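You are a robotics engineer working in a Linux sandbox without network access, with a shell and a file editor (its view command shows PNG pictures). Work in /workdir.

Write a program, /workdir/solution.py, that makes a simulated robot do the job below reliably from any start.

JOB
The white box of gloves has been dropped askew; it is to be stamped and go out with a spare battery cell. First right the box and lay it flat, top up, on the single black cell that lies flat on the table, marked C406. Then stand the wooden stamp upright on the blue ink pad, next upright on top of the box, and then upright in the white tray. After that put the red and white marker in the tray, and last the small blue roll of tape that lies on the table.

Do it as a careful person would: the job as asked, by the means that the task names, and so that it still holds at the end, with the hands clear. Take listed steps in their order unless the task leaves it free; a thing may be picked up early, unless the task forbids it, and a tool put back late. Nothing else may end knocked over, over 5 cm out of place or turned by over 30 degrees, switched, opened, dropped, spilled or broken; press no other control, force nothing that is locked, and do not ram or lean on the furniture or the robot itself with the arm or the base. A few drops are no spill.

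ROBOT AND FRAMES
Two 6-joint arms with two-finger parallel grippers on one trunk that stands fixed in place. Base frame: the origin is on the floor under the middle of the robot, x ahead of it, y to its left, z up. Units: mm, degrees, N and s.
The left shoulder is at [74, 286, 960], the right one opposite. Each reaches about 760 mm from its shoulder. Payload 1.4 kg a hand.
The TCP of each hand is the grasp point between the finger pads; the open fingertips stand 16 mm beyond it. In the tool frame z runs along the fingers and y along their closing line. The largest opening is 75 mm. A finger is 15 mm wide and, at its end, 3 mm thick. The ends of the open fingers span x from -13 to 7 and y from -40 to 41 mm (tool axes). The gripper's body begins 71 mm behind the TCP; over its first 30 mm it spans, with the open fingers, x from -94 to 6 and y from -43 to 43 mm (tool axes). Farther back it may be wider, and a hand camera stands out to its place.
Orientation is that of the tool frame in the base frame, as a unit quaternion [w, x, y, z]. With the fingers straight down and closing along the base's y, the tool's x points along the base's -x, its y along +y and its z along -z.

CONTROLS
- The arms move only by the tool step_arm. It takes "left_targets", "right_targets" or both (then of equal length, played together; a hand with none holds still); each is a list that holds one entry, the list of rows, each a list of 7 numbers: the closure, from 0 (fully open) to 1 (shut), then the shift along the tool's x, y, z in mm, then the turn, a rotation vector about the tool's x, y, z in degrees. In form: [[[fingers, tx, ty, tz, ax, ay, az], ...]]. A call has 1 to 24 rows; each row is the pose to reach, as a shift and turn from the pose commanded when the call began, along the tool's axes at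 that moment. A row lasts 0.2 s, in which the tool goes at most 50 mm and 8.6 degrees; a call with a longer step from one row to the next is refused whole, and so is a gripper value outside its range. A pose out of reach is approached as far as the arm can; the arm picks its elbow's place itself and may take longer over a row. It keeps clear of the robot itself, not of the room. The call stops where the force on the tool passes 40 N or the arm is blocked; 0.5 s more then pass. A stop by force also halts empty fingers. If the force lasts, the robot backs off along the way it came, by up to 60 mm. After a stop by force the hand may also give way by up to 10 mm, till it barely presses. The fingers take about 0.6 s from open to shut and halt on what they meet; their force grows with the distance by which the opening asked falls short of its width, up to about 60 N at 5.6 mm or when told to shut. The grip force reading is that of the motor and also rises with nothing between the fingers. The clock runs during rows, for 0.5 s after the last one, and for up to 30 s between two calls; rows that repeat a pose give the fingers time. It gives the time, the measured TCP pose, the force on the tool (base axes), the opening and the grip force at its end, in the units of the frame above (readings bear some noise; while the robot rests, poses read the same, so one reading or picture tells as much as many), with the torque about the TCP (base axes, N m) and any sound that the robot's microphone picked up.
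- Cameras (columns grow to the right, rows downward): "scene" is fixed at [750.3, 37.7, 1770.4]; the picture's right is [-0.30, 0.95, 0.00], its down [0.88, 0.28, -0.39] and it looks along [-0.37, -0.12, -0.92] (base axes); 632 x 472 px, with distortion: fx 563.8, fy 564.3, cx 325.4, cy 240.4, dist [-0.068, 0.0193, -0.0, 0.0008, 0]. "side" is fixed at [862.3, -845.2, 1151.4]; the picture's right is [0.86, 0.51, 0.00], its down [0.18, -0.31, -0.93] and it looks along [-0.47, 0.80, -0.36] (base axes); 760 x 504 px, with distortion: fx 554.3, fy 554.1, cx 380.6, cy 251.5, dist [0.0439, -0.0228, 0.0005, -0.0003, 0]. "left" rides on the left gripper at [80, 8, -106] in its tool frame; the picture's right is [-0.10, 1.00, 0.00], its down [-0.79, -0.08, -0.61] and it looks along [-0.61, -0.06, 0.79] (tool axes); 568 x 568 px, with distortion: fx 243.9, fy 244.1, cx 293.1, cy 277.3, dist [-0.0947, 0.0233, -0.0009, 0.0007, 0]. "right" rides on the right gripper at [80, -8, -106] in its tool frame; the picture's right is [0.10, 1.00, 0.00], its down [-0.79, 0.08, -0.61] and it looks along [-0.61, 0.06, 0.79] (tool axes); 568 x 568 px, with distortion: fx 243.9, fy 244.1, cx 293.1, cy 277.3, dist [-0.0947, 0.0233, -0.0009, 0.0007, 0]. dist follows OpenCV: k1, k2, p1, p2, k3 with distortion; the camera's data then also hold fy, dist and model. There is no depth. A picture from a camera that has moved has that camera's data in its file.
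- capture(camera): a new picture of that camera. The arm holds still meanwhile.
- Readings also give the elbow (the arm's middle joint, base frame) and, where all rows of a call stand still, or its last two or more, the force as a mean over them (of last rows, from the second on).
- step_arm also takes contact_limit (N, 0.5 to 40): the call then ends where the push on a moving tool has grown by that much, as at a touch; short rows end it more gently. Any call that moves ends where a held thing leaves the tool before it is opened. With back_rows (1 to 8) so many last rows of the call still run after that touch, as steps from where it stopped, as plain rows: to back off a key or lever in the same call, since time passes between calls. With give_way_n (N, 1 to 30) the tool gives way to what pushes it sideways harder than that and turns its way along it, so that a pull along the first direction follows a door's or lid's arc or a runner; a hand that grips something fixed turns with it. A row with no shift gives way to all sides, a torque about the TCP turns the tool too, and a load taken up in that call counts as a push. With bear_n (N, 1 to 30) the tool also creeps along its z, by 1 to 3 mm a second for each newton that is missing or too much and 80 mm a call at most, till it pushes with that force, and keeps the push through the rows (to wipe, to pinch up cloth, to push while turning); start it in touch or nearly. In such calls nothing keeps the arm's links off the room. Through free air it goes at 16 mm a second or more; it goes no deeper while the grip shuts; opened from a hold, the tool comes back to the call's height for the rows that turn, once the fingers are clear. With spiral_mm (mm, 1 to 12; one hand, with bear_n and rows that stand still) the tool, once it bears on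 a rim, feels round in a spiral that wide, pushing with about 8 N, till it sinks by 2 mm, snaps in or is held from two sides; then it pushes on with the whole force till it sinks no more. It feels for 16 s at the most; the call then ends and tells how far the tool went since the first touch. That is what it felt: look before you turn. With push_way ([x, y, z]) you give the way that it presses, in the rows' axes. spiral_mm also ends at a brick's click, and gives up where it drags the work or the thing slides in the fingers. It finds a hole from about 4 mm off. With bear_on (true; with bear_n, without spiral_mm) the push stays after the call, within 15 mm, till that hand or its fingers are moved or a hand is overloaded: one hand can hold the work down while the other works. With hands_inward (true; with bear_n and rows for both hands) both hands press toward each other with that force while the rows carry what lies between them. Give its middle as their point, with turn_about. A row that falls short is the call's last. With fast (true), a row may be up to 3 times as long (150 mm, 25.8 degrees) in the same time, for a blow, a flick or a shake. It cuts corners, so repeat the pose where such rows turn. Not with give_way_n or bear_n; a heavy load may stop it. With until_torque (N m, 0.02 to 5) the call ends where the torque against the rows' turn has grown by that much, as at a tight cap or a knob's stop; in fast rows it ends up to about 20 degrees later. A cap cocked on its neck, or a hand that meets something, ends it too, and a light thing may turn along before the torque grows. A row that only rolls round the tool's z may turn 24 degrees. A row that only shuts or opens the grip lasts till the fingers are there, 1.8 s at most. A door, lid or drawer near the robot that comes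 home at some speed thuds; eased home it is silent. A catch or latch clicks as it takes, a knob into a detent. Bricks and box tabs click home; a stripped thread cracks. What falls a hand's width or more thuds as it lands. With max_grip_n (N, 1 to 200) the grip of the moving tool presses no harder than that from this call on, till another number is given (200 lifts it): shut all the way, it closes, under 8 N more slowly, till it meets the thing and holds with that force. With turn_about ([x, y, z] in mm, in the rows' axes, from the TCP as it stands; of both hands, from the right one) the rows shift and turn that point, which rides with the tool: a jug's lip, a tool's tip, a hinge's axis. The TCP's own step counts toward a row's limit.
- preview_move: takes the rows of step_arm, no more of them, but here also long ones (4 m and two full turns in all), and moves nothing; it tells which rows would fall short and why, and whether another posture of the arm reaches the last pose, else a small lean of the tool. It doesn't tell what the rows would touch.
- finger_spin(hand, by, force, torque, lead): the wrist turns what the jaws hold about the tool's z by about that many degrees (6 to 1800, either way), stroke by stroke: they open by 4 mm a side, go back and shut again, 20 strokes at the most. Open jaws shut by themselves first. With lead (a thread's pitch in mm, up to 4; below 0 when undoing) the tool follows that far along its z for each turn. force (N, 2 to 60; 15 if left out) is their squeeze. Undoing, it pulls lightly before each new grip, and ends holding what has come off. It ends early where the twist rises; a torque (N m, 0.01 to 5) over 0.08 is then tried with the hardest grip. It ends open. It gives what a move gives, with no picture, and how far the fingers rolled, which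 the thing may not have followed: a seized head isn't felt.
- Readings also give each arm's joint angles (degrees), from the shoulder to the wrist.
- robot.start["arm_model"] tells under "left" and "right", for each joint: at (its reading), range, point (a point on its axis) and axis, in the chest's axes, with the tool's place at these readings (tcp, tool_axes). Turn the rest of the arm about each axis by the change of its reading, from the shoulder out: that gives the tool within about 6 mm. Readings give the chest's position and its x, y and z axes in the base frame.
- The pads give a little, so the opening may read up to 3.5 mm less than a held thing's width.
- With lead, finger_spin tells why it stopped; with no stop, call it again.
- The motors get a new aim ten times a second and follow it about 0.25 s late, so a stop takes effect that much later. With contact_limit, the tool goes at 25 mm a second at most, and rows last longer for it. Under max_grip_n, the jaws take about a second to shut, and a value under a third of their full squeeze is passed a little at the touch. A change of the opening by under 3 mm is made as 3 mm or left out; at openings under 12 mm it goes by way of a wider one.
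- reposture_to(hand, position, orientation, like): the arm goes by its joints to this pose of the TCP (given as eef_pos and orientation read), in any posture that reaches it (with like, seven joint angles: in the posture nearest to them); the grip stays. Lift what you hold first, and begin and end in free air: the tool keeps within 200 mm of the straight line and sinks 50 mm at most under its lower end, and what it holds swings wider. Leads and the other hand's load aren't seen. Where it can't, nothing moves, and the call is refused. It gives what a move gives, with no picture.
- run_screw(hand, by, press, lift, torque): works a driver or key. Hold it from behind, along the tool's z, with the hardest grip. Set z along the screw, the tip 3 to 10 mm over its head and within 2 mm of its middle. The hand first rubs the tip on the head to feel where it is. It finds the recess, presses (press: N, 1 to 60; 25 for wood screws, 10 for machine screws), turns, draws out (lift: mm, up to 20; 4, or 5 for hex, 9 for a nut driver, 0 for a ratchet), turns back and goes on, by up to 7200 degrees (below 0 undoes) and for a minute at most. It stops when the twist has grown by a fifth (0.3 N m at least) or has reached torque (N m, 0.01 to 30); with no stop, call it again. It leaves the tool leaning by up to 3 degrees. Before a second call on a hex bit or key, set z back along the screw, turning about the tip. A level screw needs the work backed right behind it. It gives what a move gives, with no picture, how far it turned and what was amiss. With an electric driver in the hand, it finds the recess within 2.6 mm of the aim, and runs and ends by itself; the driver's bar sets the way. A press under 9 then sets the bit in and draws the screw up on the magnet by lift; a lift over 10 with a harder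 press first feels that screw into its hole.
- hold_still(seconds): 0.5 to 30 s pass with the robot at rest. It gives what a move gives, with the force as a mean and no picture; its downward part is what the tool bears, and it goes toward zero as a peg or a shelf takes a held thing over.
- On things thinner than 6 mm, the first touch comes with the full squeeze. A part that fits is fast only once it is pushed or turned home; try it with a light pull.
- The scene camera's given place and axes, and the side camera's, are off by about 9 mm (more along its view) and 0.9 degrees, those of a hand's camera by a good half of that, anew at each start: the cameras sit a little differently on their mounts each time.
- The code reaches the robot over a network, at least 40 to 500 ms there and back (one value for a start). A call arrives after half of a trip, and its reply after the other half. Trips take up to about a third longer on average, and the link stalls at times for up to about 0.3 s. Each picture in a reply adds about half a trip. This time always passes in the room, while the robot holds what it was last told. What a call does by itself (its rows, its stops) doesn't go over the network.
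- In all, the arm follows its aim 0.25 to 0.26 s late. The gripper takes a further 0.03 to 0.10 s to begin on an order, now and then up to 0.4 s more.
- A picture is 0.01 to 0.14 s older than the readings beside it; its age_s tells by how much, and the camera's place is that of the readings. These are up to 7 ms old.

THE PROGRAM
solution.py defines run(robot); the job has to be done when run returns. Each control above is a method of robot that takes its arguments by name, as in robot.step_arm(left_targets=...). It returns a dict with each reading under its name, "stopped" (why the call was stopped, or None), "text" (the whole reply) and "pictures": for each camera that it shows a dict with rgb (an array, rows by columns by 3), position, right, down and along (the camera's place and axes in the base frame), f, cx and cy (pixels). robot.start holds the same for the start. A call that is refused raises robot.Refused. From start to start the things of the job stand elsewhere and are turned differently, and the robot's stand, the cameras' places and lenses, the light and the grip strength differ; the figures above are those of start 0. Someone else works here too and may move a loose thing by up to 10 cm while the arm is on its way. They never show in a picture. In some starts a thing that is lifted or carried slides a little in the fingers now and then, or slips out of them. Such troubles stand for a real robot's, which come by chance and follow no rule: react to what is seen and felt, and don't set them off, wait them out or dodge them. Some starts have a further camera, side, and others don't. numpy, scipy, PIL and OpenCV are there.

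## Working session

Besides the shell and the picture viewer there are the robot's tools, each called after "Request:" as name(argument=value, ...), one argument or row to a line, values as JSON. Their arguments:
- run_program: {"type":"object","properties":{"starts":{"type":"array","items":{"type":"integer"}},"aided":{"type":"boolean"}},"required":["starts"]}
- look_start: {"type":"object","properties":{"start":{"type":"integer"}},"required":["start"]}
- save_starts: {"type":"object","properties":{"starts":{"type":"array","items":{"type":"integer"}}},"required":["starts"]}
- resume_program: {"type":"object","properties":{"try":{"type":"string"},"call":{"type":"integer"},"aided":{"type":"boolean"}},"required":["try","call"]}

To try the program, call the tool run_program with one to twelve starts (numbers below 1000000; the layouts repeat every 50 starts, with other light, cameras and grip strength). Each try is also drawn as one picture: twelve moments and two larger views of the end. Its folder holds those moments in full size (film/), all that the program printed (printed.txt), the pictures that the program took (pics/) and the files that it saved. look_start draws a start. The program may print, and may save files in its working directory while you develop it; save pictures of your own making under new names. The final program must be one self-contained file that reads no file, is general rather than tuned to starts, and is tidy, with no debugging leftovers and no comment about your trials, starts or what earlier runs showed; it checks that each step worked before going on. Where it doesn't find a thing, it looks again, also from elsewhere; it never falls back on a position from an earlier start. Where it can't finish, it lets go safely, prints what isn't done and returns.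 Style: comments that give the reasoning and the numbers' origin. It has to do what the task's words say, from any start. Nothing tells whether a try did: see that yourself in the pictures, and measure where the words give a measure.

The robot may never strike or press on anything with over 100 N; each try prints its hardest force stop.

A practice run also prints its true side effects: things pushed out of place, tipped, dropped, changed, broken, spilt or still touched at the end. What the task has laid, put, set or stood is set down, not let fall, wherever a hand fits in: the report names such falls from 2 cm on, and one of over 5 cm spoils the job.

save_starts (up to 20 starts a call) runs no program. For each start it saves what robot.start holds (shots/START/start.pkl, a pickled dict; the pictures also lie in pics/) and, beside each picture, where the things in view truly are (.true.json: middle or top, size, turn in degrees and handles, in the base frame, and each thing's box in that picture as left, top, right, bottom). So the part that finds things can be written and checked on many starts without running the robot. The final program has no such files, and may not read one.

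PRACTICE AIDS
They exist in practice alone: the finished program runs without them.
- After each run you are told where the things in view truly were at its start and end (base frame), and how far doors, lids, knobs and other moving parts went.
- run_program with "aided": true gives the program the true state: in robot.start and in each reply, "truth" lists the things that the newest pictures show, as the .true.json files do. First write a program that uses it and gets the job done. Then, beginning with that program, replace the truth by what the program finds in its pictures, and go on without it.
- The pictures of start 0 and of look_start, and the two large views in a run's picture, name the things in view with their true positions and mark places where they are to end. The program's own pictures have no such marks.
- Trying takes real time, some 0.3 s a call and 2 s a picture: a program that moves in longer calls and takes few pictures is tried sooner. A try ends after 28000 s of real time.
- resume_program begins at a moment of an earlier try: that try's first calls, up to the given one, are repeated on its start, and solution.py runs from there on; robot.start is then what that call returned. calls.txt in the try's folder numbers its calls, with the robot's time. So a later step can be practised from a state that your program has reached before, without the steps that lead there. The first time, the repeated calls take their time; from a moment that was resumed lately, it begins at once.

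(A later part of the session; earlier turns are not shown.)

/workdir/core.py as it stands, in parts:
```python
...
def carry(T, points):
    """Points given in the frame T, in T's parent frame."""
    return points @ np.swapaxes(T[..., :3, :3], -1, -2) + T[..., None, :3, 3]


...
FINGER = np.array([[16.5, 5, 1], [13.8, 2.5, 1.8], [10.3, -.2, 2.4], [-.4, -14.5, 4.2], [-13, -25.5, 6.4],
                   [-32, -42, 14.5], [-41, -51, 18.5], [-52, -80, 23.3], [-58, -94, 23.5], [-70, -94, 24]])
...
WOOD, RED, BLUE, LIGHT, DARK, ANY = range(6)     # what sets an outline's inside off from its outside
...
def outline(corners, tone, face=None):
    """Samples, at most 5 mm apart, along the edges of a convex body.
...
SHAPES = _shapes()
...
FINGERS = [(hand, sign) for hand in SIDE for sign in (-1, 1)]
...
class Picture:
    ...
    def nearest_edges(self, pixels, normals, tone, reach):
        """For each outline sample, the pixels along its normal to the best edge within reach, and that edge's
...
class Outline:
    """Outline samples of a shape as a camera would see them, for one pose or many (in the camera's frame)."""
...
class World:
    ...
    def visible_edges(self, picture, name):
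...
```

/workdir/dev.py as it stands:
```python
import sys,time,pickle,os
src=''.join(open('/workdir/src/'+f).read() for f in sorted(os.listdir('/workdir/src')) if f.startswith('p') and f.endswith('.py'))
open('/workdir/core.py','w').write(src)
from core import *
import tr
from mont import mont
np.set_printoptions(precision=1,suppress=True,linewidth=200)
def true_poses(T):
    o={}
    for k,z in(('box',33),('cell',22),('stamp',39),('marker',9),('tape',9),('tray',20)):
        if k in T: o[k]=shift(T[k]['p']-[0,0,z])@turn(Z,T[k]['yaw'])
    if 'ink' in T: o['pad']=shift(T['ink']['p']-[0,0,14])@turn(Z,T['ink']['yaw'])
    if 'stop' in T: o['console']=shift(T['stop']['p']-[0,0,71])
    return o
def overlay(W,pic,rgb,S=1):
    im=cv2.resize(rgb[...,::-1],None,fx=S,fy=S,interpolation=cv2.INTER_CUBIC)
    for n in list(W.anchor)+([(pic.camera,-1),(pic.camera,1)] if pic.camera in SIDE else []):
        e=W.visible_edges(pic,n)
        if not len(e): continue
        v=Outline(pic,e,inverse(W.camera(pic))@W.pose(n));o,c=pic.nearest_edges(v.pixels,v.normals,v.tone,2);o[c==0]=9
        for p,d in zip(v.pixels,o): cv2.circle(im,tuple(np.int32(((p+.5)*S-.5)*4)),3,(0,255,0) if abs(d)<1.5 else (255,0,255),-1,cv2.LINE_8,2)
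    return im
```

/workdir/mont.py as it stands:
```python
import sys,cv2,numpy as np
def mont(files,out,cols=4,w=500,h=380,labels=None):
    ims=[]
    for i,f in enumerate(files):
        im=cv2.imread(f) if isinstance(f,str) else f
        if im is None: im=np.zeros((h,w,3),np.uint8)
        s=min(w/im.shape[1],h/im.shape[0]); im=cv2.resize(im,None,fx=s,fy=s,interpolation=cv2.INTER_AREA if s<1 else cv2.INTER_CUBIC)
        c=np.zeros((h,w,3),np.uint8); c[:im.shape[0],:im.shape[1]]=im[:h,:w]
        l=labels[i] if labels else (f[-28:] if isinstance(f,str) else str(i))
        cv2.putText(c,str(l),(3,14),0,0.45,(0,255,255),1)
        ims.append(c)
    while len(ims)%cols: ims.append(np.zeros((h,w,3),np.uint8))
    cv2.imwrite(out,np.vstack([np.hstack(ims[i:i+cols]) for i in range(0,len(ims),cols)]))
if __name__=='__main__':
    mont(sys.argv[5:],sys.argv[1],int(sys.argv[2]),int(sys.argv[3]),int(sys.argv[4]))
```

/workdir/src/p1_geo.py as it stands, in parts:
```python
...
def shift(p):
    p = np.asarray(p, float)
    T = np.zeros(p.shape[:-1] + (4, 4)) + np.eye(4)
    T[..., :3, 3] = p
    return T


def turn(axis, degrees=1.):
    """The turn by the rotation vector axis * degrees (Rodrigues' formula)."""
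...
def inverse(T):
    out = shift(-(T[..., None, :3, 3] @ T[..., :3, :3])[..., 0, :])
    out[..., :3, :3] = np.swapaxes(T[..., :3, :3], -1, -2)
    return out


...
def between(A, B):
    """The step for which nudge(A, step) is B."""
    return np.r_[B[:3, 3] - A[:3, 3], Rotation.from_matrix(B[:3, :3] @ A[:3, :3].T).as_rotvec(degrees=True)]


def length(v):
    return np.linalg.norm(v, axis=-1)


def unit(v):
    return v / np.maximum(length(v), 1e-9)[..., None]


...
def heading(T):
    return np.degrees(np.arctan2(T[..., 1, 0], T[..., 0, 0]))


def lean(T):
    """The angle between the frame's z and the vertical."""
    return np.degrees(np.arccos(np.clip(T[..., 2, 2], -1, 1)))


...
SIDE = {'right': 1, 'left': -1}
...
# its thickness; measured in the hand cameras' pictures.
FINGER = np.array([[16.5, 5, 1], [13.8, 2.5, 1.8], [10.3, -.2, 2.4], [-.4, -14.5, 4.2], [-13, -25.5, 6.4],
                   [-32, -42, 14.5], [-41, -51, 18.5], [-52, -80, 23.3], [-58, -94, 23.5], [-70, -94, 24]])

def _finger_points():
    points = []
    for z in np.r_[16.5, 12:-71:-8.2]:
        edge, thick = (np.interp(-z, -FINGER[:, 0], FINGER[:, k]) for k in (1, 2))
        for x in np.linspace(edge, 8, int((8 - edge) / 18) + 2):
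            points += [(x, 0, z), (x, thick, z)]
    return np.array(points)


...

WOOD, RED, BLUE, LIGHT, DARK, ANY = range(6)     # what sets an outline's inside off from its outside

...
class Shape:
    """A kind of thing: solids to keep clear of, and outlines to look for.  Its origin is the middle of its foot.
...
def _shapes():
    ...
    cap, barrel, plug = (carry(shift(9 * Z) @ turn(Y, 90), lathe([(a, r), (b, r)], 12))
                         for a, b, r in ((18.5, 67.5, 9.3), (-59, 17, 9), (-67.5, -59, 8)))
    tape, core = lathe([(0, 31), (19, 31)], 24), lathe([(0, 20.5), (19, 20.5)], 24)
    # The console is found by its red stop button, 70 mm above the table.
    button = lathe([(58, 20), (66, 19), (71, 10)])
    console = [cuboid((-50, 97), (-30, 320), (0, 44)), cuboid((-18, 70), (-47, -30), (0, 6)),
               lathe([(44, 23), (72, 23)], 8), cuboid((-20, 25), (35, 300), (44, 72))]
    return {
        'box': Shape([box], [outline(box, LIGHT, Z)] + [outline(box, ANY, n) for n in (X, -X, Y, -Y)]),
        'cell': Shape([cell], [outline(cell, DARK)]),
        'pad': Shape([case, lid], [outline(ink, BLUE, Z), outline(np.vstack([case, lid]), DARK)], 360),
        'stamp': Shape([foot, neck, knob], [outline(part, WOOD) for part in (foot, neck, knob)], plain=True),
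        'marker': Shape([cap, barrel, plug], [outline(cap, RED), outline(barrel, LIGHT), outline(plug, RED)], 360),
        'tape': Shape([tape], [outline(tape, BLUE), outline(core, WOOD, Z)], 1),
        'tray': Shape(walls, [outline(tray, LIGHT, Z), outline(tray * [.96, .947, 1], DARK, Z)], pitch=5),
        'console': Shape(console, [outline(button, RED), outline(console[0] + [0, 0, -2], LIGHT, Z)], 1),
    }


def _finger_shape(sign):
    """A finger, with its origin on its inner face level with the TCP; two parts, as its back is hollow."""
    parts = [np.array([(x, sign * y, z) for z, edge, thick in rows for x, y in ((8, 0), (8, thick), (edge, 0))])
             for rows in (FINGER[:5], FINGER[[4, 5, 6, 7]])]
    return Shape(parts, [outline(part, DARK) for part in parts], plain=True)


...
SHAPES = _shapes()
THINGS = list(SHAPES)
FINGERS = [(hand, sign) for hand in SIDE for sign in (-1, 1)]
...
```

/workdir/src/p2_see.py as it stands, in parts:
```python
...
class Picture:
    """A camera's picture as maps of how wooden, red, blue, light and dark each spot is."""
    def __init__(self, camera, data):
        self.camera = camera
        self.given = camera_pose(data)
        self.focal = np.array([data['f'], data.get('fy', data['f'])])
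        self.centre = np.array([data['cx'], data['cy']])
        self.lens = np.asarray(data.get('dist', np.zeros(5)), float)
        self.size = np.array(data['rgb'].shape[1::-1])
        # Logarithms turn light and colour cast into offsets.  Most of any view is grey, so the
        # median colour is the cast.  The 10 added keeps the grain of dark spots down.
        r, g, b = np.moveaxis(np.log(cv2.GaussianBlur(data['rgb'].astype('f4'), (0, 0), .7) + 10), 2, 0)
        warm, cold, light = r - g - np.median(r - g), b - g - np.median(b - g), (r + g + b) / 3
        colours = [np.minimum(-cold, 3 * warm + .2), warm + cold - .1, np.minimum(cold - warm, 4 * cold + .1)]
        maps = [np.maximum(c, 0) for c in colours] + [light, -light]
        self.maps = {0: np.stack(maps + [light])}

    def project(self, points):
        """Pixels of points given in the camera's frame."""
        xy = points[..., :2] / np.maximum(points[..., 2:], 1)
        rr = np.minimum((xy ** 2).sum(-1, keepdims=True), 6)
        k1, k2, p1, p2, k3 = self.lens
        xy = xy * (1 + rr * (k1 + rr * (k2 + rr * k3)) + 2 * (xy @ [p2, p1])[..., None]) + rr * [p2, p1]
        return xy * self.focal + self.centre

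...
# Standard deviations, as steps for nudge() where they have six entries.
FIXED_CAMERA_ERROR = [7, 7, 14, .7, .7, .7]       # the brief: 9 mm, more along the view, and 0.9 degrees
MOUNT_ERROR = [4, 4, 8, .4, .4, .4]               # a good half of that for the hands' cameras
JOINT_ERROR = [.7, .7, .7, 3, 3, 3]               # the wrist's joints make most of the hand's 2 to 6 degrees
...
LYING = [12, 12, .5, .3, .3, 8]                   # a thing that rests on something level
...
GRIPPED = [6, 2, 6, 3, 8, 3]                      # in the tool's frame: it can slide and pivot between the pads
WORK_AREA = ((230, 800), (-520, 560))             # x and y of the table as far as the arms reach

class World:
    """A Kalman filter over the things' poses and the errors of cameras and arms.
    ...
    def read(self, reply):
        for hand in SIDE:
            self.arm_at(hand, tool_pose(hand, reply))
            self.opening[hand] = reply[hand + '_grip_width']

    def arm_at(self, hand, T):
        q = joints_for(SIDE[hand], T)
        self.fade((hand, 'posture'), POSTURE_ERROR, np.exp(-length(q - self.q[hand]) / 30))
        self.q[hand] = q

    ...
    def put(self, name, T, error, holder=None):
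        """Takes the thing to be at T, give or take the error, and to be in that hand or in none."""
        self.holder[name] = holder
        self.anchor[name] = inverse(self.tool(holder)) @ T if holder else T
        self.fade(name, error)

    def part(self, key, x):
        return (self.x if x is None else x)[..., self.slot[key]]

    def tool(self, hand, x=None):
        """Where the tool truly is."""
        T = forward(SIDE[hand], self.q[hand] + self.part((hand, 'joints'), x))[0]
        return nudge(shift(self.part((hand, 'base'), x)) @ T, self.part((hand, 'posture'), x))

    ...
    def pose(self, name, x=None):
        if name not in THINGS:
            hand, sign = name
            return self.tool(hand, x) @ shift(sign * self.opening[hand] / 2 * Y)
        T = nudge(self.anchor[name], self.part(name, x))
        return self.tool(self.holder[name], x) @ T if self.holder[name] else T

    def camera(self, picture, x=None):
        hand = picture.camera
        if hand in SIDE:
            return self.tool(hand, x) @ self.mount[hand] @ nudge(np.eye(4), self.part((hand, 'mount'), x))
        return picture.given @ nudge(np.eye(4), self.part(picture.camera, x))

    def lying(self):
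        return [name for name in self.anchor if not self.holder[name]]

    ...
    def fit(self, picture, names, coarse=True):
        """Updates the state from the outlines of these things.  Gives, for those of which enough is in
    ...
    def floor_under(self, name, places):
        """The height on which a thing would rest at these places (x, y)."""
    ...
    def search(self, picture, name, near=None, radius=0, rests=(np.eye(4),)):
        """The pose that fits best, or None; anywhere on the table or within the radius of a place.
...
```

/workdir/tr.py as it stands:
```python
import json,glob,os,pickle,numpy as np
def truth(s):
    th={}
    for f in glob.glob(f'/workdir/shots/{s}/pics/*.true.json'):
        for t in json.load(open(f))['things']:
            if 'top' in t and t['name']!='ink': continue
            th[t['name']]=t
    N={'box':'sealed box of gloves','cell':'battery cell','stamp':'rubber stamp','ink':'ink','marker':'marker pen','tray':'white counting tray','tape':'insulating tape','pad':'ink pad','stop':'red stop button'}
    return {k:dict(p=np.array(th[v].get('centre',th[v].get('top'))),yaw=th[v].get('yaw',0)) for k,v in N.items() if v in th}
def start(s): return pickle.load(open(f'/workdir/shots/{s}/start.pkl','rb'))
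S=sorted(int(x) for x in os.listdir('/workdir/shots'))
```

View /workdir/v/a.png

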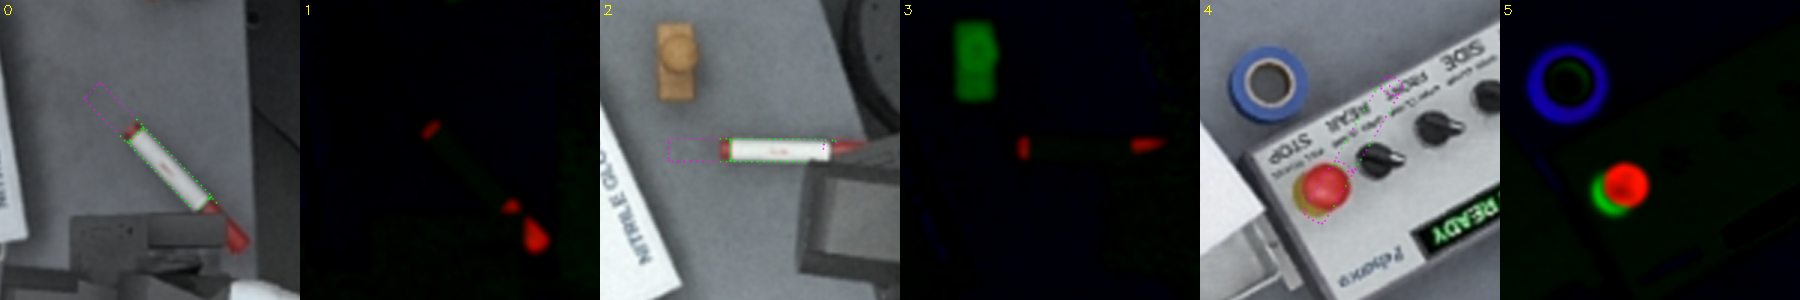

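```bash
cd /workdir/src; cat >> p2_see.py <<'E'

    # -- taking in a picture

    def saved(self):
        return self.x.copy(), self.P.copy(), dict(self.anchor), dict(self.holder)

    def restore(self, state):
        self.x, self.P, self.anchor, self.holder = state[0].copy(), state[1].copy(), dict(state[2]), dict(state[3])

    def fit_if_good(self, picture, names, least):
        """Like fit, but the update is dropped unless the outlines bear it out."""
        before = self.saved()
        support = self.fit(picture, names)
        if not support or np.mean(list(support.values())) < least:
            self.restore(before)
        return support

    def candidate(self, picture, name, near, radius, rests):
        """Searches for a thing and tries the find out.  Gives its pose and its support."""
        T = self.search(picture, name, near, radius, rests)
        if T is None:
            return None, 0
        before = self.saved()
        self.put(name, T, LYING)
        support, T = self.fit(picture, [name], coarse=False).get(name, 0), self.pose(name)
        self.restore(before)
        return T, support

    def observe(self, picture, seek=()):
        """Updates everything from one picture, and gives the support of each thing in view.

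        A thing that doesn't fit is searched for around its old place, since someone may have moved
        it; the things in `seek` are searched for on the whole table.
        """
        hand = picture.camera
        if hand in SIDE:
            # The picture's own pose is newer than the last reading: the arm may have been settling.
            self.arm_at(hand, picture.given @ inverse(self.mount[hand]))
            self.fit_if_good(picture, [(hand, -1), (hand, 1)], .4)
        for name in self.lying():
            self.P[self.slot[name], self.slot[name]] += np.diag(np.square(CREEP))
        before = self.saved()
        support = self.fit(picture, self.lying())
        registered = hand not in SIDE or max(support.values(), default=0) > FOUND
        moved = {}
        for name in THINGS if registered else ():
            old = support.get(name, 0)
            if self.holder.get(name) or old > SURE or not (name in seek or name in support):
                continue
            near, radius = (None, 0) if name in seek else (self.pose(name)[:3, 3], 40 if old > FOUND else 130)
            rests = [np.eye(4)] if name not in self.anchor else [self.rest_of(name)]
            if name == 'box' and 'tray' not in self.anchor:
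                rests = [shift(40 * Z)]       # it was dropped onto the tray, which it mostly hides
            if name == 'tray' and near is None:
                if 'box' not in self.anchor:
                    continue
                near, radius = self.pose('box')[:3, 3], 70
            T, new = self.candidate(picture, name, near, radius, rests)
            if new > max(FOUND, old + .15):
                moved[name] = T
                self.put(name, T, LYING)
        misfits = [name for name, share in support.items() if share < .4 and name not in moved]
        if moved or misfits:
            fitted = self.x.copy()
            self.restore(before)
            self.start_from = fitted
            for name, T in moved.items():
                self.put(name, T, LYING)
            support.update(self.fit(picture, [name for name in self.lying() if name not in misfits]))
        for name in self.anchor:
            if self.holder[name]:
                support.update(self.fit_if_good(picture, [name], .45))
        self.moved = moved
        return support

    def rest_of(self, name):
        """The way in which a thing lies now, apart from its place and heading."""
        T = self.pose(name)
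        return np.eye(4) if lean(T) < 20 else shift([0, 0, T[2, 3] - self.floor_under(name, T[None, :2, 3])[0]] - T[:3, 3]) @ T
E
python3 - <<'E'
s=open('p2_see.py').read()
s=s.replace("WORK_AREA = (","CREEP = [.4, .4, 0, 0, 0, .2]                     # allowed from picture to picture, so that no fit is final\nFOUND, SURE = .58, .75                            # shares of an outline on its edges; clutter gives up to 0.5\nWORK_AREA = (")
s=s.replace("THINGS = list","THINGS = list")
open('p2_see.py','w').write(s)
s=open('p1_geo.py').read()
a=s.index("        'cell': Shape(");b=s.index("        'pad': Shape(");cell=s[a:b];s=s[:a]+s[b:]
a=s.index("        'tray': Shape(");b=s.index("        'console': Shape(");tray=s[a:b];s=s[:a]+s[b:]
s=s.replace("LIGHT, Z)], 1),\n    }","LIGHT, Z)], 1),\n"+cell+tray+"    }")
open('p1_geo.py','w').write(s)
E
cd ..; cat > t4.py <<'E'
from dev import *
def errs(W,TT):
    # errors after the best planar alignment of the estimate onto the truth
    N=[n for n in W.anchor if n in TT];A=np.array([W.pose(n)[:2,3] for n in N]);B=np.array([TT[n][:2,3] for n in N])
    a,b=A-A.mean(0),B-B.mean(0);th=np.degrees(np.arctan2((a[:,0]*b[:,1]-a[:,1]*b[:,0]).sum(),(a*b).sum()));R=turn(Z,th)[:2,:2]
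    return ' '.join(f'{n[:3]}{e:.1f}' for n,e in zip(N,length(a@R.T-b)))+f' off {(A-B).mean(0)} {th:.1f}'
if __name__=='__main__':
  for s in map(int,sys.argv[1:]):
    T,pics=pickle.load(open(f'runs/004_start{s}/pics.pkl','rb'));TT=true_poses(T);st=tr.start(s);W=World(st);ims=[];lab=[]
    t=time.time();pic=Picture('scene',st['pictures']['scene']);sup=W.observe(pic,THINGS);print(s,'%.1fs'%(time.time()-t),{k:round(float(v),2) for k,v in sup.items()},errs(W,TT))
    for i,(h,r,l) in enumerate(pics[:-1]):
        W.read(l);pic=Picture(h,r['pictures'][h]);t=time.time();W.arm_at(h,pic.given@inverse(W.mount[h]));C0=W.camera(pic);T0=W.tool(h)
        sup=W.observe(pic,[n for n in THINGS if n not in W.anchor])
        d=between(T0,W.tool(h))
        print(i,h[0],'%.1fs'%(time.time()-t),' '.join(f'{k[:3]}{v*100:.0f}' for k,v in sup.items()),'mv',list(W.moved),'d %.1f %.1f'%(length(d[:3]),length(d[3:])))
        if i in(0,1,2,9,22,23): ims.append(overlay(W,pic,r['pictures'][h]['rgb']));lab.append(i)
    print(errs(W,TT));
    for h in SIDE: print(h,[W.part((h,k),None) for k in('mount','joints','base')])
    mont(ims,'v/a.png',3,568,568,lab)
E
export OMP_NUM_THREADS=1 OPENBLAS_NUM_THREADS=1; python3 t4.py 5
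```

```text
5 3.2s {'box': 1.0, 'pad': 0.71, 'stamp': 0.94, 'marker': 0.96, 'tape': 0.74, 'console': 0.81, 'cell': 0.69, 'tray': 0.95} box3.0 pad0.2 sta0.9 mar0.5 tap1.4 con3.0 cel1.5 tra2.1 off [33.3  5.3] -0.5
0 r 1.3s box51 mar29 tap68 con62 cel50 mv ['console'] d 15.5 1.6
1 r 0.8s box81 mar86 tap87 con77 tra91 mv ['tape', 'console'] d 11.7 3.6
2 r 1.0s box90 mar100 tap67 con70 cel68 mv ['box'] d 8.0 2.1
3 r 1.5s box97 tap92 con78 cel62 tra44 mv [] d 7.6 1.0
4 r 0.8s box99 tap74 con71 cel40 mv [] d 2.4 0.6
5 r 1.8s box94 con71 cel89 tra37 mv ['box'] d 8.0 1.8
6 r 1.0s box99 sta61 mar93 tap70 con70 cel32 tra98 mv [] d 6.7 1.0
7 r 0.3s box96 mar97 tap78 con85 cel78 mv [] d 3.0 0.3
8 r 1.0s box86 sta58 mar93 tap71 con73 cel38 mv [] d 6.1 0.7
9 r 0.3s box96 mar85 tap85 con83 cel91 mv [] d 3.5 0.6
10 r 0.5s box88 sta100 mar94 tap80 con70 cel48 mv [] d 2.3 1.2
11 r 0.4s box93 mar96 tap78 con74 cel90 mv [] d 2.7 0.3
12 r 0.4s box99 con67 cel82 mv [] d 3.0 0.7
13 r 0.8s box93 sta65 mar97 con73 tra97 mv ['stamp'] d 1.9 1.0
14 r 0.8s box94 pad77 sta63 mar95 tap80 con54 cel83 tra74 mv ['stamp'] d 6.1 0.7
15 r 1.0s box89 pad48 sta36 mar93 tap85 con71 cel46 mv [] d 6.5 0.3
16 r 1.1s box85 sta46 mar94 tap77 con75 cel36 tra83 mv [] d 1.7 0.3
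17 r 1.0s box92 pad31 sta49 mar99 tap72 con96 cel69 mv [] d 4.2 0.8
18 r 0.9s box96 sta39 mar97 tap77 con72 cel76 tra96 mv ['cell'] d 3.2 0.5
19 r 0.5s box85 mar91 tap73 con75 cel50 mv [] d 1.8 0.9
20 r 0.9s box94 pad100 sta49 mar89 con64 cel75 mv ['cell'] d 2.2 0.5
21 r 0.4s box18 mar0 tap4 con40 cel0 mv [] d 0.0 0.0
22 l 0.8s box91 sta31 mar93 tap87 con47 cel94 tra78 mv [] d 14.6 4.5
23 l 1.0s box97 pad61 sta39 mar92 cel91 tra75 mv [] d 3.5 0.9
24 l 0.5s box87 pad61 sta53 mar96 cel92 tra80 mv [] d 5.5 1.4
25 l 0.9s box94 pad59 sta63 mar96 tap63 con94 cel82 tra80 mv ['stamp'] d 5.1 0.2
26 l 0.5s box92 pad73 sta45 mar91 cel91 mv [] d 4.2 0.6
27 l 1.6s box89 pad74 sta74 cel79 tra44 mv [] d 2.0 0.6
28 l 0.6s box91 pad70 sta52 mar84 cel93 mv [] d 3.4 0.4
29 l 0.6s box93 pad73 sta50 mar93 tap100 cel86 tra81 mv [] d 2.9 0.2
box0.1 pad1.5 sta3.2 mar2.1 tap3.0 con4.8 cel5.3 tra1.7 off [16.2  2. ] -0.1
right [array([-0.9, -6.7, 18.3,  0.4,  0.3, -0.2]), array([-0.6,  0.5, -0.6,  3.5,  0.6,  0.5]), array([21. ,  2.1,  1. ])]
left [array([-3.7, -2.9,  1.7, -0.3, -0. ,  0. ]), array([-0.6,  0.3, -0.1, -0.3, -1.3, -4.4]), array([12.2,  1.4,  2.7])]
```

View /workdir/v/a.png

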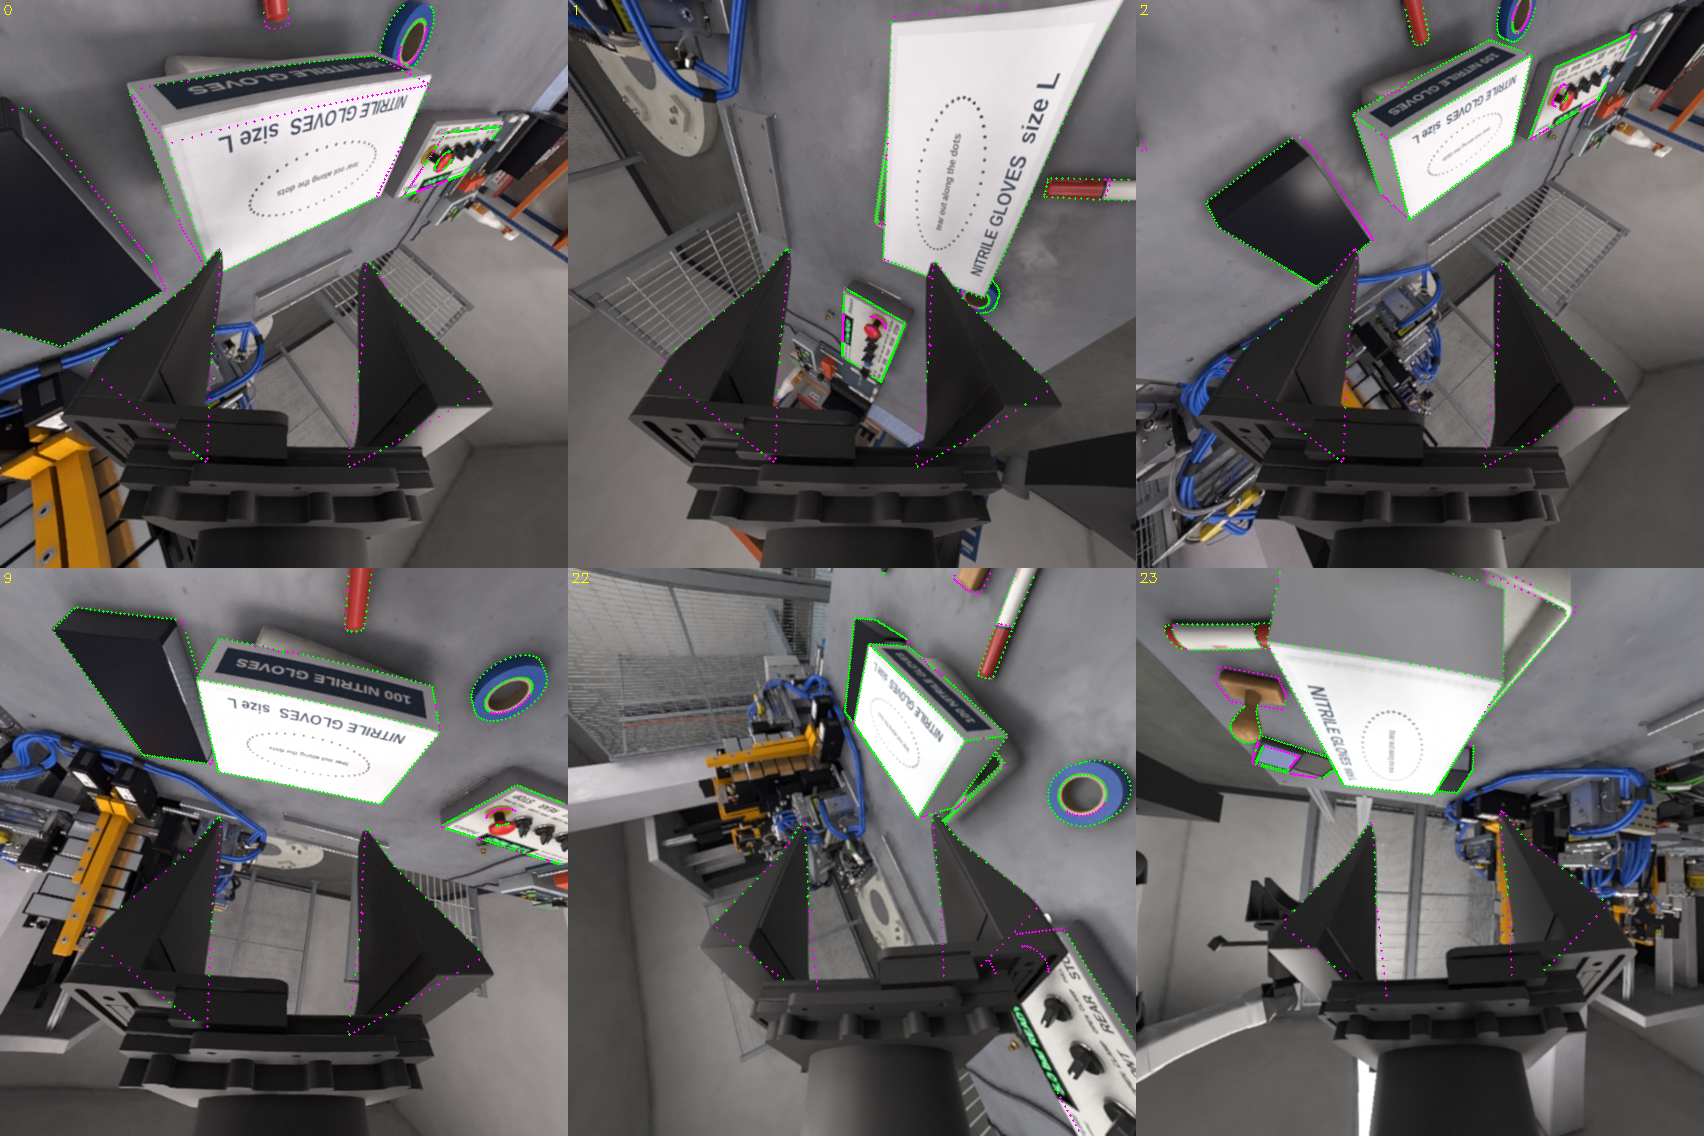

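```bash
cd /workdir; cat > t5.py <<'E'
from dev import *
import core
from scipy.optimize import least_squares
# finger outline as two polylines per finger: the camera-side outer edge and the slanting inner edge
ZS=np.array([16.5,13.8,10.3,-.4,-13,-32,-41])
def shape(par,sign):
    edge,thick=par[:7],par[7:14];xs,y0=par[14],par[15]
    rows=np.c_[ZS,edge,thick]
    parts=[np.array([(x,sign*(y+y0),z) for z,e,t in r for x,y in((xs,0),(xs,t),(e,0))]) for r in(rows[:5],rows[4:])]
    S=Shape(parts,[outline(p,DARK) for p in parts],plain=True);S.edges=S.edges[abs(S.edges[:,5])>.4];return S
par=np.r_[FINGER[:7,1],FINGER[:7,2],8,0]
data=[]
for s in tr.S:
    st=tr.start(s)
    for h in SIDE: data.append((s,h,st,Picture(h,st['pictures'][h])))
for it in range(3):
    for f in FINGERS: SHAPES[f]=shape(par,f[1])
    obs=[];M=[];sups=[]
    for s,h,st,pic in data:
        W=World(st);sup=W.fit(pic,[(h,-1),(h,1)]);m=np.mean(list(sup.values()));sups.append(m)
        if m<.55: continue
        M.append(W.part((h,'mount'),None)*[SIDE[h],1,1,1,SIDE[h],SIDE[h]])
        for sg in(-1,1):
            e=W.visible_edges(pic,(h,sg));T=inverse(W.camera(pic))@W.pose((h,sg));v=Outline(pic,e,T);o,c=pic.nearest_edges(v.pixels,v.normals,v.tone,3)
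            d=carry(T,v.points)[:,2]/244
            for p,oo,cc,dd in zip(e,o,c,d):
                if cc>.9: obs.append((p[0],p[1]*sg,p[2],oo,oo*dd,sg))
    obs=np.array(obs);M=np.array(M);print('sup',np.percentile(sups,[10,50,90])*100,len(M),'mount mean',M.mean(0),'sd',M.std(0))
    for nm,sel in(('outer',obs[:,0]>par[14]-.1),('inner',obs[:,0]<par[14]-.1)):
        print(nm,[(z,round(float(np.median(obs[sel&(abs(obs[:,2]-z)<3),3])),1)) for z in(15,10,4,-2,-8,-14,-20,-26,-32,-38) if (sel&(abs(obs[:,2]-z)<3)).sum()>20])
    # move each row by the residual near it
    for k,z in enumerate(ZS):
        w=np.interp(-obs[:,2],-ZS,np.eye(7)[k])
        a=(obs[:,0]>par[14]-.1)&(w>.4);b=(obs[:,0]<par[14]-.1)&(w>.4)
        if a.sum()>30: par[7+k]+=np.median(obs[a,4])
        if b.sum()>30: par[k]-=np.median(obs[b,4])*2
    print(par)
ims=[]
for s,h,st,pic in data[10:16]:
    W=World(st);W.fit(pic,[(h,-1),(h,1)]);ims.append(overlay(W,pic,st['pictures'][h]['rgb'],2)[420:960,120:1020])
mont(ims,'v/a.png',3,600,360)
E
export OMP_NUM_THREADS=1 OPENBLAS_NUM_THREADS=1; time python3 t5.py
```

```text
sup [61.6 69.9 76.6] 79 mount mean [ 0.3 -0.5  0.8  0.  -0.  -0. ] sd [2.9 3.1 5.4 0.1 0.1 0.1]
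outer [(15, -1.2), (10, -0.0), (4, 0.0), (-2, 0.1), (-8, 0.2), (-14, 0.2), (-20, 0.1), (-26, -0.0), (-32, -0.1), (-38, -0.3)]
inner [(15, 0.6), (10, 1.6), (4, 1.3), (-2, 0.8), (-8, 0.3), (-14, -0.2), (-20, -0.9), (-26, -1.6), (-32, -2.1), (-38, -2.5)]
[  5.2   1.8  -2.  -15.5 -25.1 -40.1 -48.3   0.3   1.1   2.4   4.3   6.5  14.5  18.4   8.    0. ]
sup [67.5 77.4 84.8] 80 mount mean [ 0.3 -0.5  1.1  0.1 -0.  -0. ] sd [2.9 3.1 5.6 0.1 0.1 0.1]
outer [(15, -0.9), (10, 0.1), (4, 0.0), (-2, 0.0), (-8, 0.1), (-14, 0.1), (-20, 0.1), (-26, -0.0), (-32, -0.0), (-38, -0.2)]
inner [(15, 0.6), (10, 1.6), (4, 1.1), (-2, 0.5), (-8, 0.3), (-14, -0.0), (-20, -0.4), (-26, -1.0), (-32, -1.3), (-38, -1.5)]
[  5.2   1.1  -3.9 -16.3 -24.9 -39.  -46.7  -0.2   1.1   2.4   4.3   6.5  14.5  18.3   8.    0. ]
sup [72.8 84.6 91. ] 80 mount mean [ 0.3 -0.4  1.1  0.1 -0.  -0. ] sd [2.9 3.1 5.7 0.1 0.1 0.1]
outer [(15, 0.1), (10, 0.1), (4, -0.0), (-2, 0.0), (-8, 0.0), (-14, 0.1), (-20, 0.0), (-26, -0.0), (-32, -0.0), (-38, -0.1)]
inner [(15, 0.5), (10, 1.3), (4, 0.9), (-2, 0.4), (-8, 0.1), (-14, -0.0), (-20, -0.3), (-26, -0.6), (-32, -0.8), (-38, -0.9)]
[  5.3   0.5  -5.3 -16.8 -24.8 -38.4 -45.7  -0.8   1.2   2.5   4.3   6.5  14.5  18.3   8.    0. ]
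real	0m33.723s
user	0m27.275s
sys	0m6.437s
```

View /workdir/v/a.png

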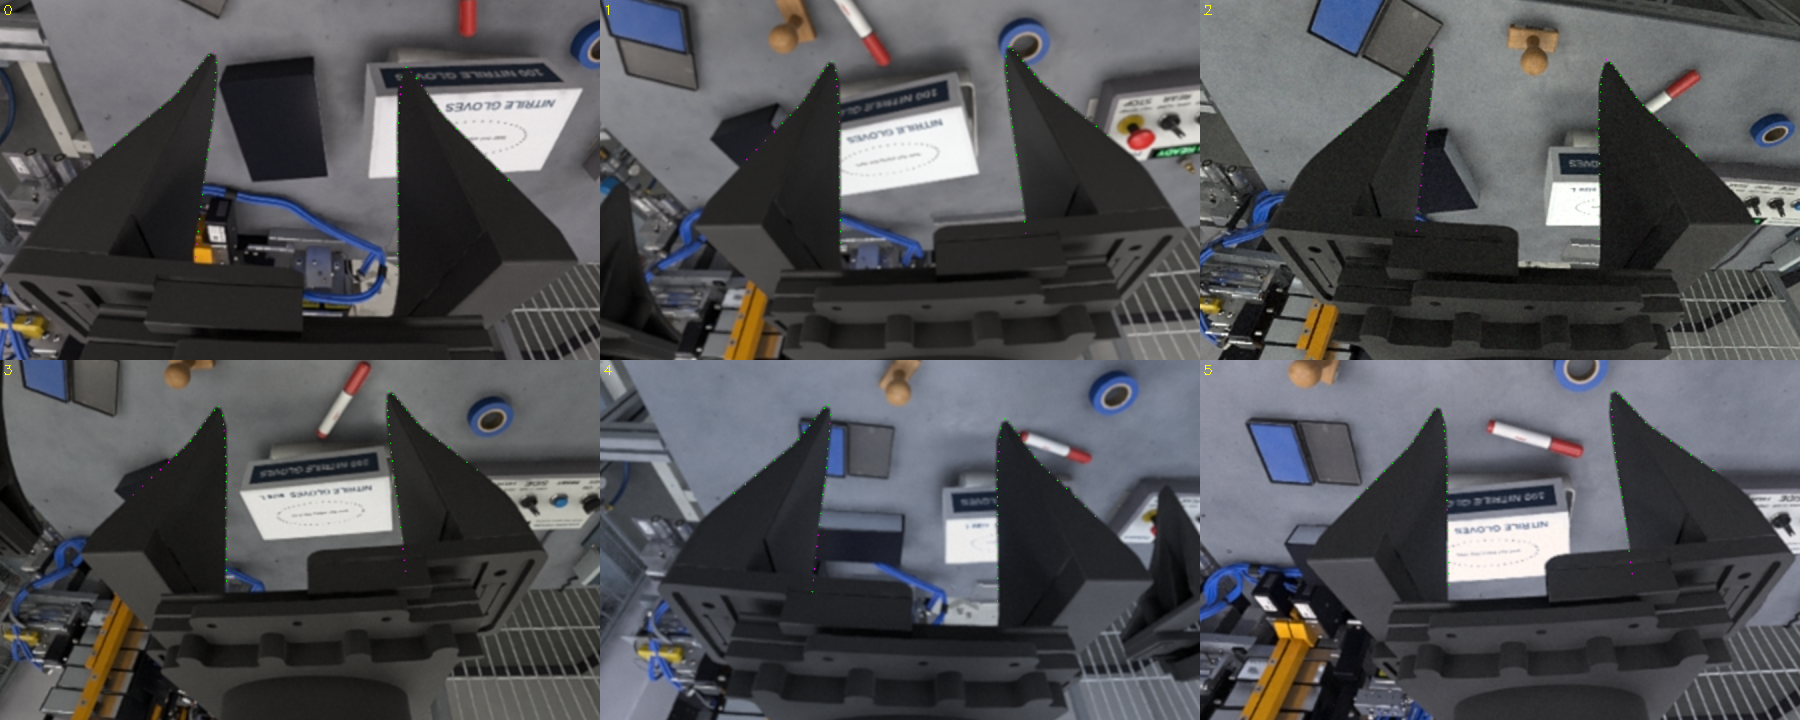

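```bash
cd /workdir/src; python3 - <<'E'
s=open('p1_geo.py').read()
a=s.index("FINGER = np.array");b=s.index("def _finger_points")
s=s[:a]+'''FINGER = np.array([[16.5, 5, .5], [13.8, -1, 1.2], [10.3, -7.5, 2.5], [-.4, -17.5, 4.3], [-13, -24.7, 6.5],
                   [-32, -37.5, 14.5], [-41, -50, 18.5], [-52, -80, 23.3], [-58, -94, 23.5], [-70, -94, 24]])


'''+s[b:]
s=s.replace('''(FINGER[:5], FINGER[[4, 5, 6, 7]])]
    return Shape(parts, [outline(part, DARK) for part in parts], plain=True)''','''(FINGER[:5], FINGER[4:6], FINGER[5:8])]
    edges = np.vstack([outline(part, DARK) for part in parts[:2]])
    return Shape(parts, [edges[abs(edges[:, 5]) > .4]], plain=True)     # only the edges that run along it''').replace("two parts, as its back","in parts, as its back")
s=s.replace("WOOD, RED, BLUE, LIGHT, DARK, ANY = range(6) ","WOOD, RED, BLUE, LIGHT, DARK, ANY, WHITE = range(7) ").replace("outline(box, LIGHT, Z)","outline(box, WHITE, Z)")
open('p1_geo.py','w').write(s)
s=open('p2_see.py').read()
s=s.replace('''        maps = [np.maximum(c, 0) for c in colours] + [light, -light]
        self.maps = {0: np.stack(maps + [light])}''','''        white = np.exp(2 * (light - np.percentile(light, 99.5)))       # stresses the brightest things
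        self.maps = {0: np.stack([np.maximum(c, 0) for c in colours] + [light, -light, light, white])}''')
s=s.replace("MOUNT_ERROR = [4, 4, 8, .4, .4, .4] ","MOUNT_ERROR = [3.5, 3.5, 7, .4, .4, .4]").replace("[7, 7, 14, .7, .7, .7]","[7, 7, 14, .9, .9, .9]")
open('p2_see.py','w').write(s)
E
cd ..; cat > t6.py <<'E'
from dev import *
from scipy.optimize import least_squares
import collections
O=collections.defaultdict(list)
def take(W,pic,TT):
    h=pic.camera
    if h in SIDE: W.arm_at(h,pic.given@inverse(W.mount[h]));W.fit_if_good(pic,[(h,-1),(h,1)],.4)
    for n,T in TT.items(): W.put(n,T,[.5,.5,.3,.1,.1,.4])
    sup=W.fit_if_good(pic,list(TT),.68)
    if not sup or np.mean(list(sup.values()))<.68 or sup.get('box',0)<.8: return 0
    for n in sup:
        e=W.visible_edges(pic,n);T=inverse(W.camera(pic))@W.pose(n);v=Outline(pic,e,T);o,c=pic.nearest_edges(v.pixels,v.normals,v.tone,4)
        eye=inverse(T)[:3,3];out=unit(np.cross(v.points-eye,e[:,3:6]))*v.sense[:,None]
        mm=1/((pic.project(carry(T,v.points+out))-v.pixels)*v.normals).sum(1)
        ok=(c>.9)&(mm<2)&(mm>0)
        O[n]+=list(np.c_[e,out,o*mm,mm][ok])
    return 1
k=0
for s in(1,5,17):
    T,pics=pickle.load(open(f'runs/004_start{s}/pics.pkl','rb'));W=World(tr.start(s))
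    for h,r,l in pics[:-1]: W.read(l);k+=take(W,Picture(h,r['pictures'][h]),true_poses(T))
print(k);k=0
for s in tr.S:
    st=tr.start(s);W=World(st)
    for h in SIDE: k+=take(W,Picture(h,st['pictures'][h]),true_poses(tr.truth(s)))
print(k)
pickle.dump(dict(O),open('shape_obs.pkl','wb'))
E
cat > t7.py <<'E'
from dev import *
from scipy.optimize import least_squares
O=pickle.load(open('shape_obs.pkl','rb'))
for n,A in O.items():
    A=np.array(A)
    for tone in np.unique(A[:,15]):
        B=A[A[:,15]==tone];P=B[:,:3];out=B[:,16:19];r=B[:,19]
        if n=='stamp':
            K=B[P[:,2]>21.01];print('knob',[(z,round(float(np.median(K[abs(K[:,2]-z)<3,19])),1)) for z in range(24,80,6) if (abs(K[:,2]-z)<3).sum()>9]);s=(P[:,2]<21.01)&(length(P[:,:2])>12);B,P,out,r=B[s],P[s],out[s],r[s]
        lo,hi=P.min(0),P.max(0)
        if n=='tape' or (n=='console' and tone==RED): print(n,tone,len(B),[(z,round(float(np.median(r[abs(P[:,2]-z)<.5])),1)) for z in np.unique(P[:,2].round()) if (abs(P[:,2]-z)<.5).sum()>9]);continue
        t=(P-lo)/np.maximum(hi-lo,1e-6);J=np.c_[out*(1-t),out*t]
        x=least_squares(lambda x:np.r_[(J@x-r)/B[:,20],x/3],np.zeros(6),loss='cauchy',f_scale=.7)
        print(n,tone,len(B),'lo',lo,'->',lo+x.x[:3],'hi',hi,'->',hi+x.x[3:],'med|r| %.2f'%np.median(abs(x.fun[:-6])))
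E
export OMP_NUM_THREADS=1 OPENBLAS_NUM_THREADS=1; time python3 t6.py; python3 t7.py
```

```text
51
45
box 5.0 9860 lo [-107.  -61.    0.] -> [-107.1  -61.2    0.7] hi [107.  61.  66.] -> [107.2  60.8  65.8] med|r| 0.27
box 6.0 10106 lo [-107.  -61.   66.] -> [-106.9  -60.9   66.1] hi [107.  61.  66.] -> [107.   60.9  66. ] med|r| 0.16
cell 4.0 2311 lo [-91. -61.   0.] -> [-90.6 -60.7   0.7] hi [91. 61. 45.] -> [90.8 59.4 45. ] med|r| 0.38
marker 1.0 2749 lo [-67.5  -9.3   0.3] -> [-67.7  -8.8   1.2] hi [67.5  9.3 17.7] -> [66.9  9.3 17.6] med|r| 0.44
marker 3.0 2756 lo [-59.   -9.    0.6] -> [-59.7  -8.    1.7] hi [17.   9.  17.4] -> [18.4  9.  17.4] med|r| 0.23
tape 0.0 1915 [(np.float64(19.0), -2.6)]
tape 2.0 3097 [(np.float64(0.0), -1.3), (np.float64(2.0), -0.9), (np.float64(7.0), -0.3), (np.float64(12.0), 0.0), (np.float64(17.0), 0.1), (np.float64(19.0), 0.2)]
console 1.0 145 [(np.float64(66.0), 3.2), (np.float64(70.0), -2.8), (np.float64(71.0), -3.9)]
console 3.0 2037 lo [-50. -30.  42.] -> [-49.1 -29.1  41. ] hi [ 97. 320.  42.] -> [ 92.5 323.2  42. ] med|r| 0.33
tray 3.0 1456 lo [-100.  -75.   40.] -> [-100.2  -75.5   40.1] hi [100.  75.  40.] -> [99.6 75.4 40. ] med|r| 0.41
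tray 4.0 1182 lo [-96. -71.  40.] -> [-96.3 -71.2  40. ] hi [96. 71. 40.] -> [96.7 71.6 40. ] med|r| 0.27
knob [(30, -0.9), (36, -0.3), (42, -0.1), (48, -0.0), (54, 0.2), (60, 0.2), (66, 0.1), (72, -0.0), (78, -1.0)]
stamp 0.0 2142 lo [-31. -16.   1.] -> [-30.  -13.7   5.5] hi [31. 16. 21.] -> [30.2 14.3 16.7] med|r| 0.47
pad 2.0 3029 lo [-49. -30.  14.] -> [-52.  -33.7  15.5] hi [49. 30. 14.] -> [52.3 33.1 14. ] med|r| 0.49
pad 4.0 4832 lo [-55. -36.   0.] -> [-53.8 -35.2   0.7] hi [ 55. 108.  16.] -> [ 53.9 107.7  16.6] med|r| 0.45
real	1m18.639s
user	1m16.922s
sys	0m1.620s
```

```bash
cd /workdir; cat > t8.py <<'E'
from dev import *
O=pickle.load(open('shape_obs.pkl','rb'));A=np.array(O['cell'])
for nm,sel in(('+y top',(A[:,1]>60.9)&(A[:,2]>44.9)),('+y bot',(A[:,1]>60.9)&(A[:,2]<.1)),('-y top',(A[:,1]<-60.9)&(A[:,2]>44.9)),('-y bot',(A[:,1]<-60.9)&(A[:,2]<.1)),('x top',(abs(A[:,0])>90.9)&(A[:,2]>44.9)),('x bot',(abs(A[:,0])>90.9)&(A[:,2]<.1))):
    print(nm,sel.sum(),np.percentile(A[sel,19],[10,30,50,70,90]) if sel.any() else '')
ims=[];lab=[]
for s,i in((5,8),(5,6),(5,15),(1,9),(17,9),(17,6)):
    T,pics=pickle.load(open(f'runs/004_start{s}/pics.pkl','rb'));W=World(tr.start(s));h,r,l=pics[i];W.read(l);pic=Picture(h,r['pictures'][h]);TT=true_poses(T)
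    for n,T in TT.items(): W.put(n,T,[.5,.5,.3,.1,.1,.4])
    sup=W.fit(pic,list(TT));u=pic.project(carry(inverse(W.camera(pic))@TT['cell'],np.array([[0,0,22.]])))[0]
    ims.append(cv2.getRectSubPix(overlay(W,pic,r['pictures'][h]['rgb'],3),(750,750),tuple(u*3)));lab.append(f"{sup.get('cell',0):.2f} yaw {heading(TT['cell']):.0f}")
mont(ims,'v/a.png',3,520,520,lab)
E
export OMP_NUM_THREADS=1 OPENBLAS_NUM_THREADS=1; python3 t8.py
```

```text
+y top 449 [-3.7 -2.6 -1.3 -0.6 -0. ]
+y bot 28 [-7.3 -7.  -6.4 -5.6 -2.4]
-y top 167 [-5.  -0.8 -0.4 -0.1  0. ]
-y bot 320 [-2.4 -1.2 -0.6 -0.2  0.4]
x top 624 [-1.1 -0.5 -0.2  0.   0.7]
x bot 344 [-3.6 -1.9 -0.6 -0.3 -0.1]
```

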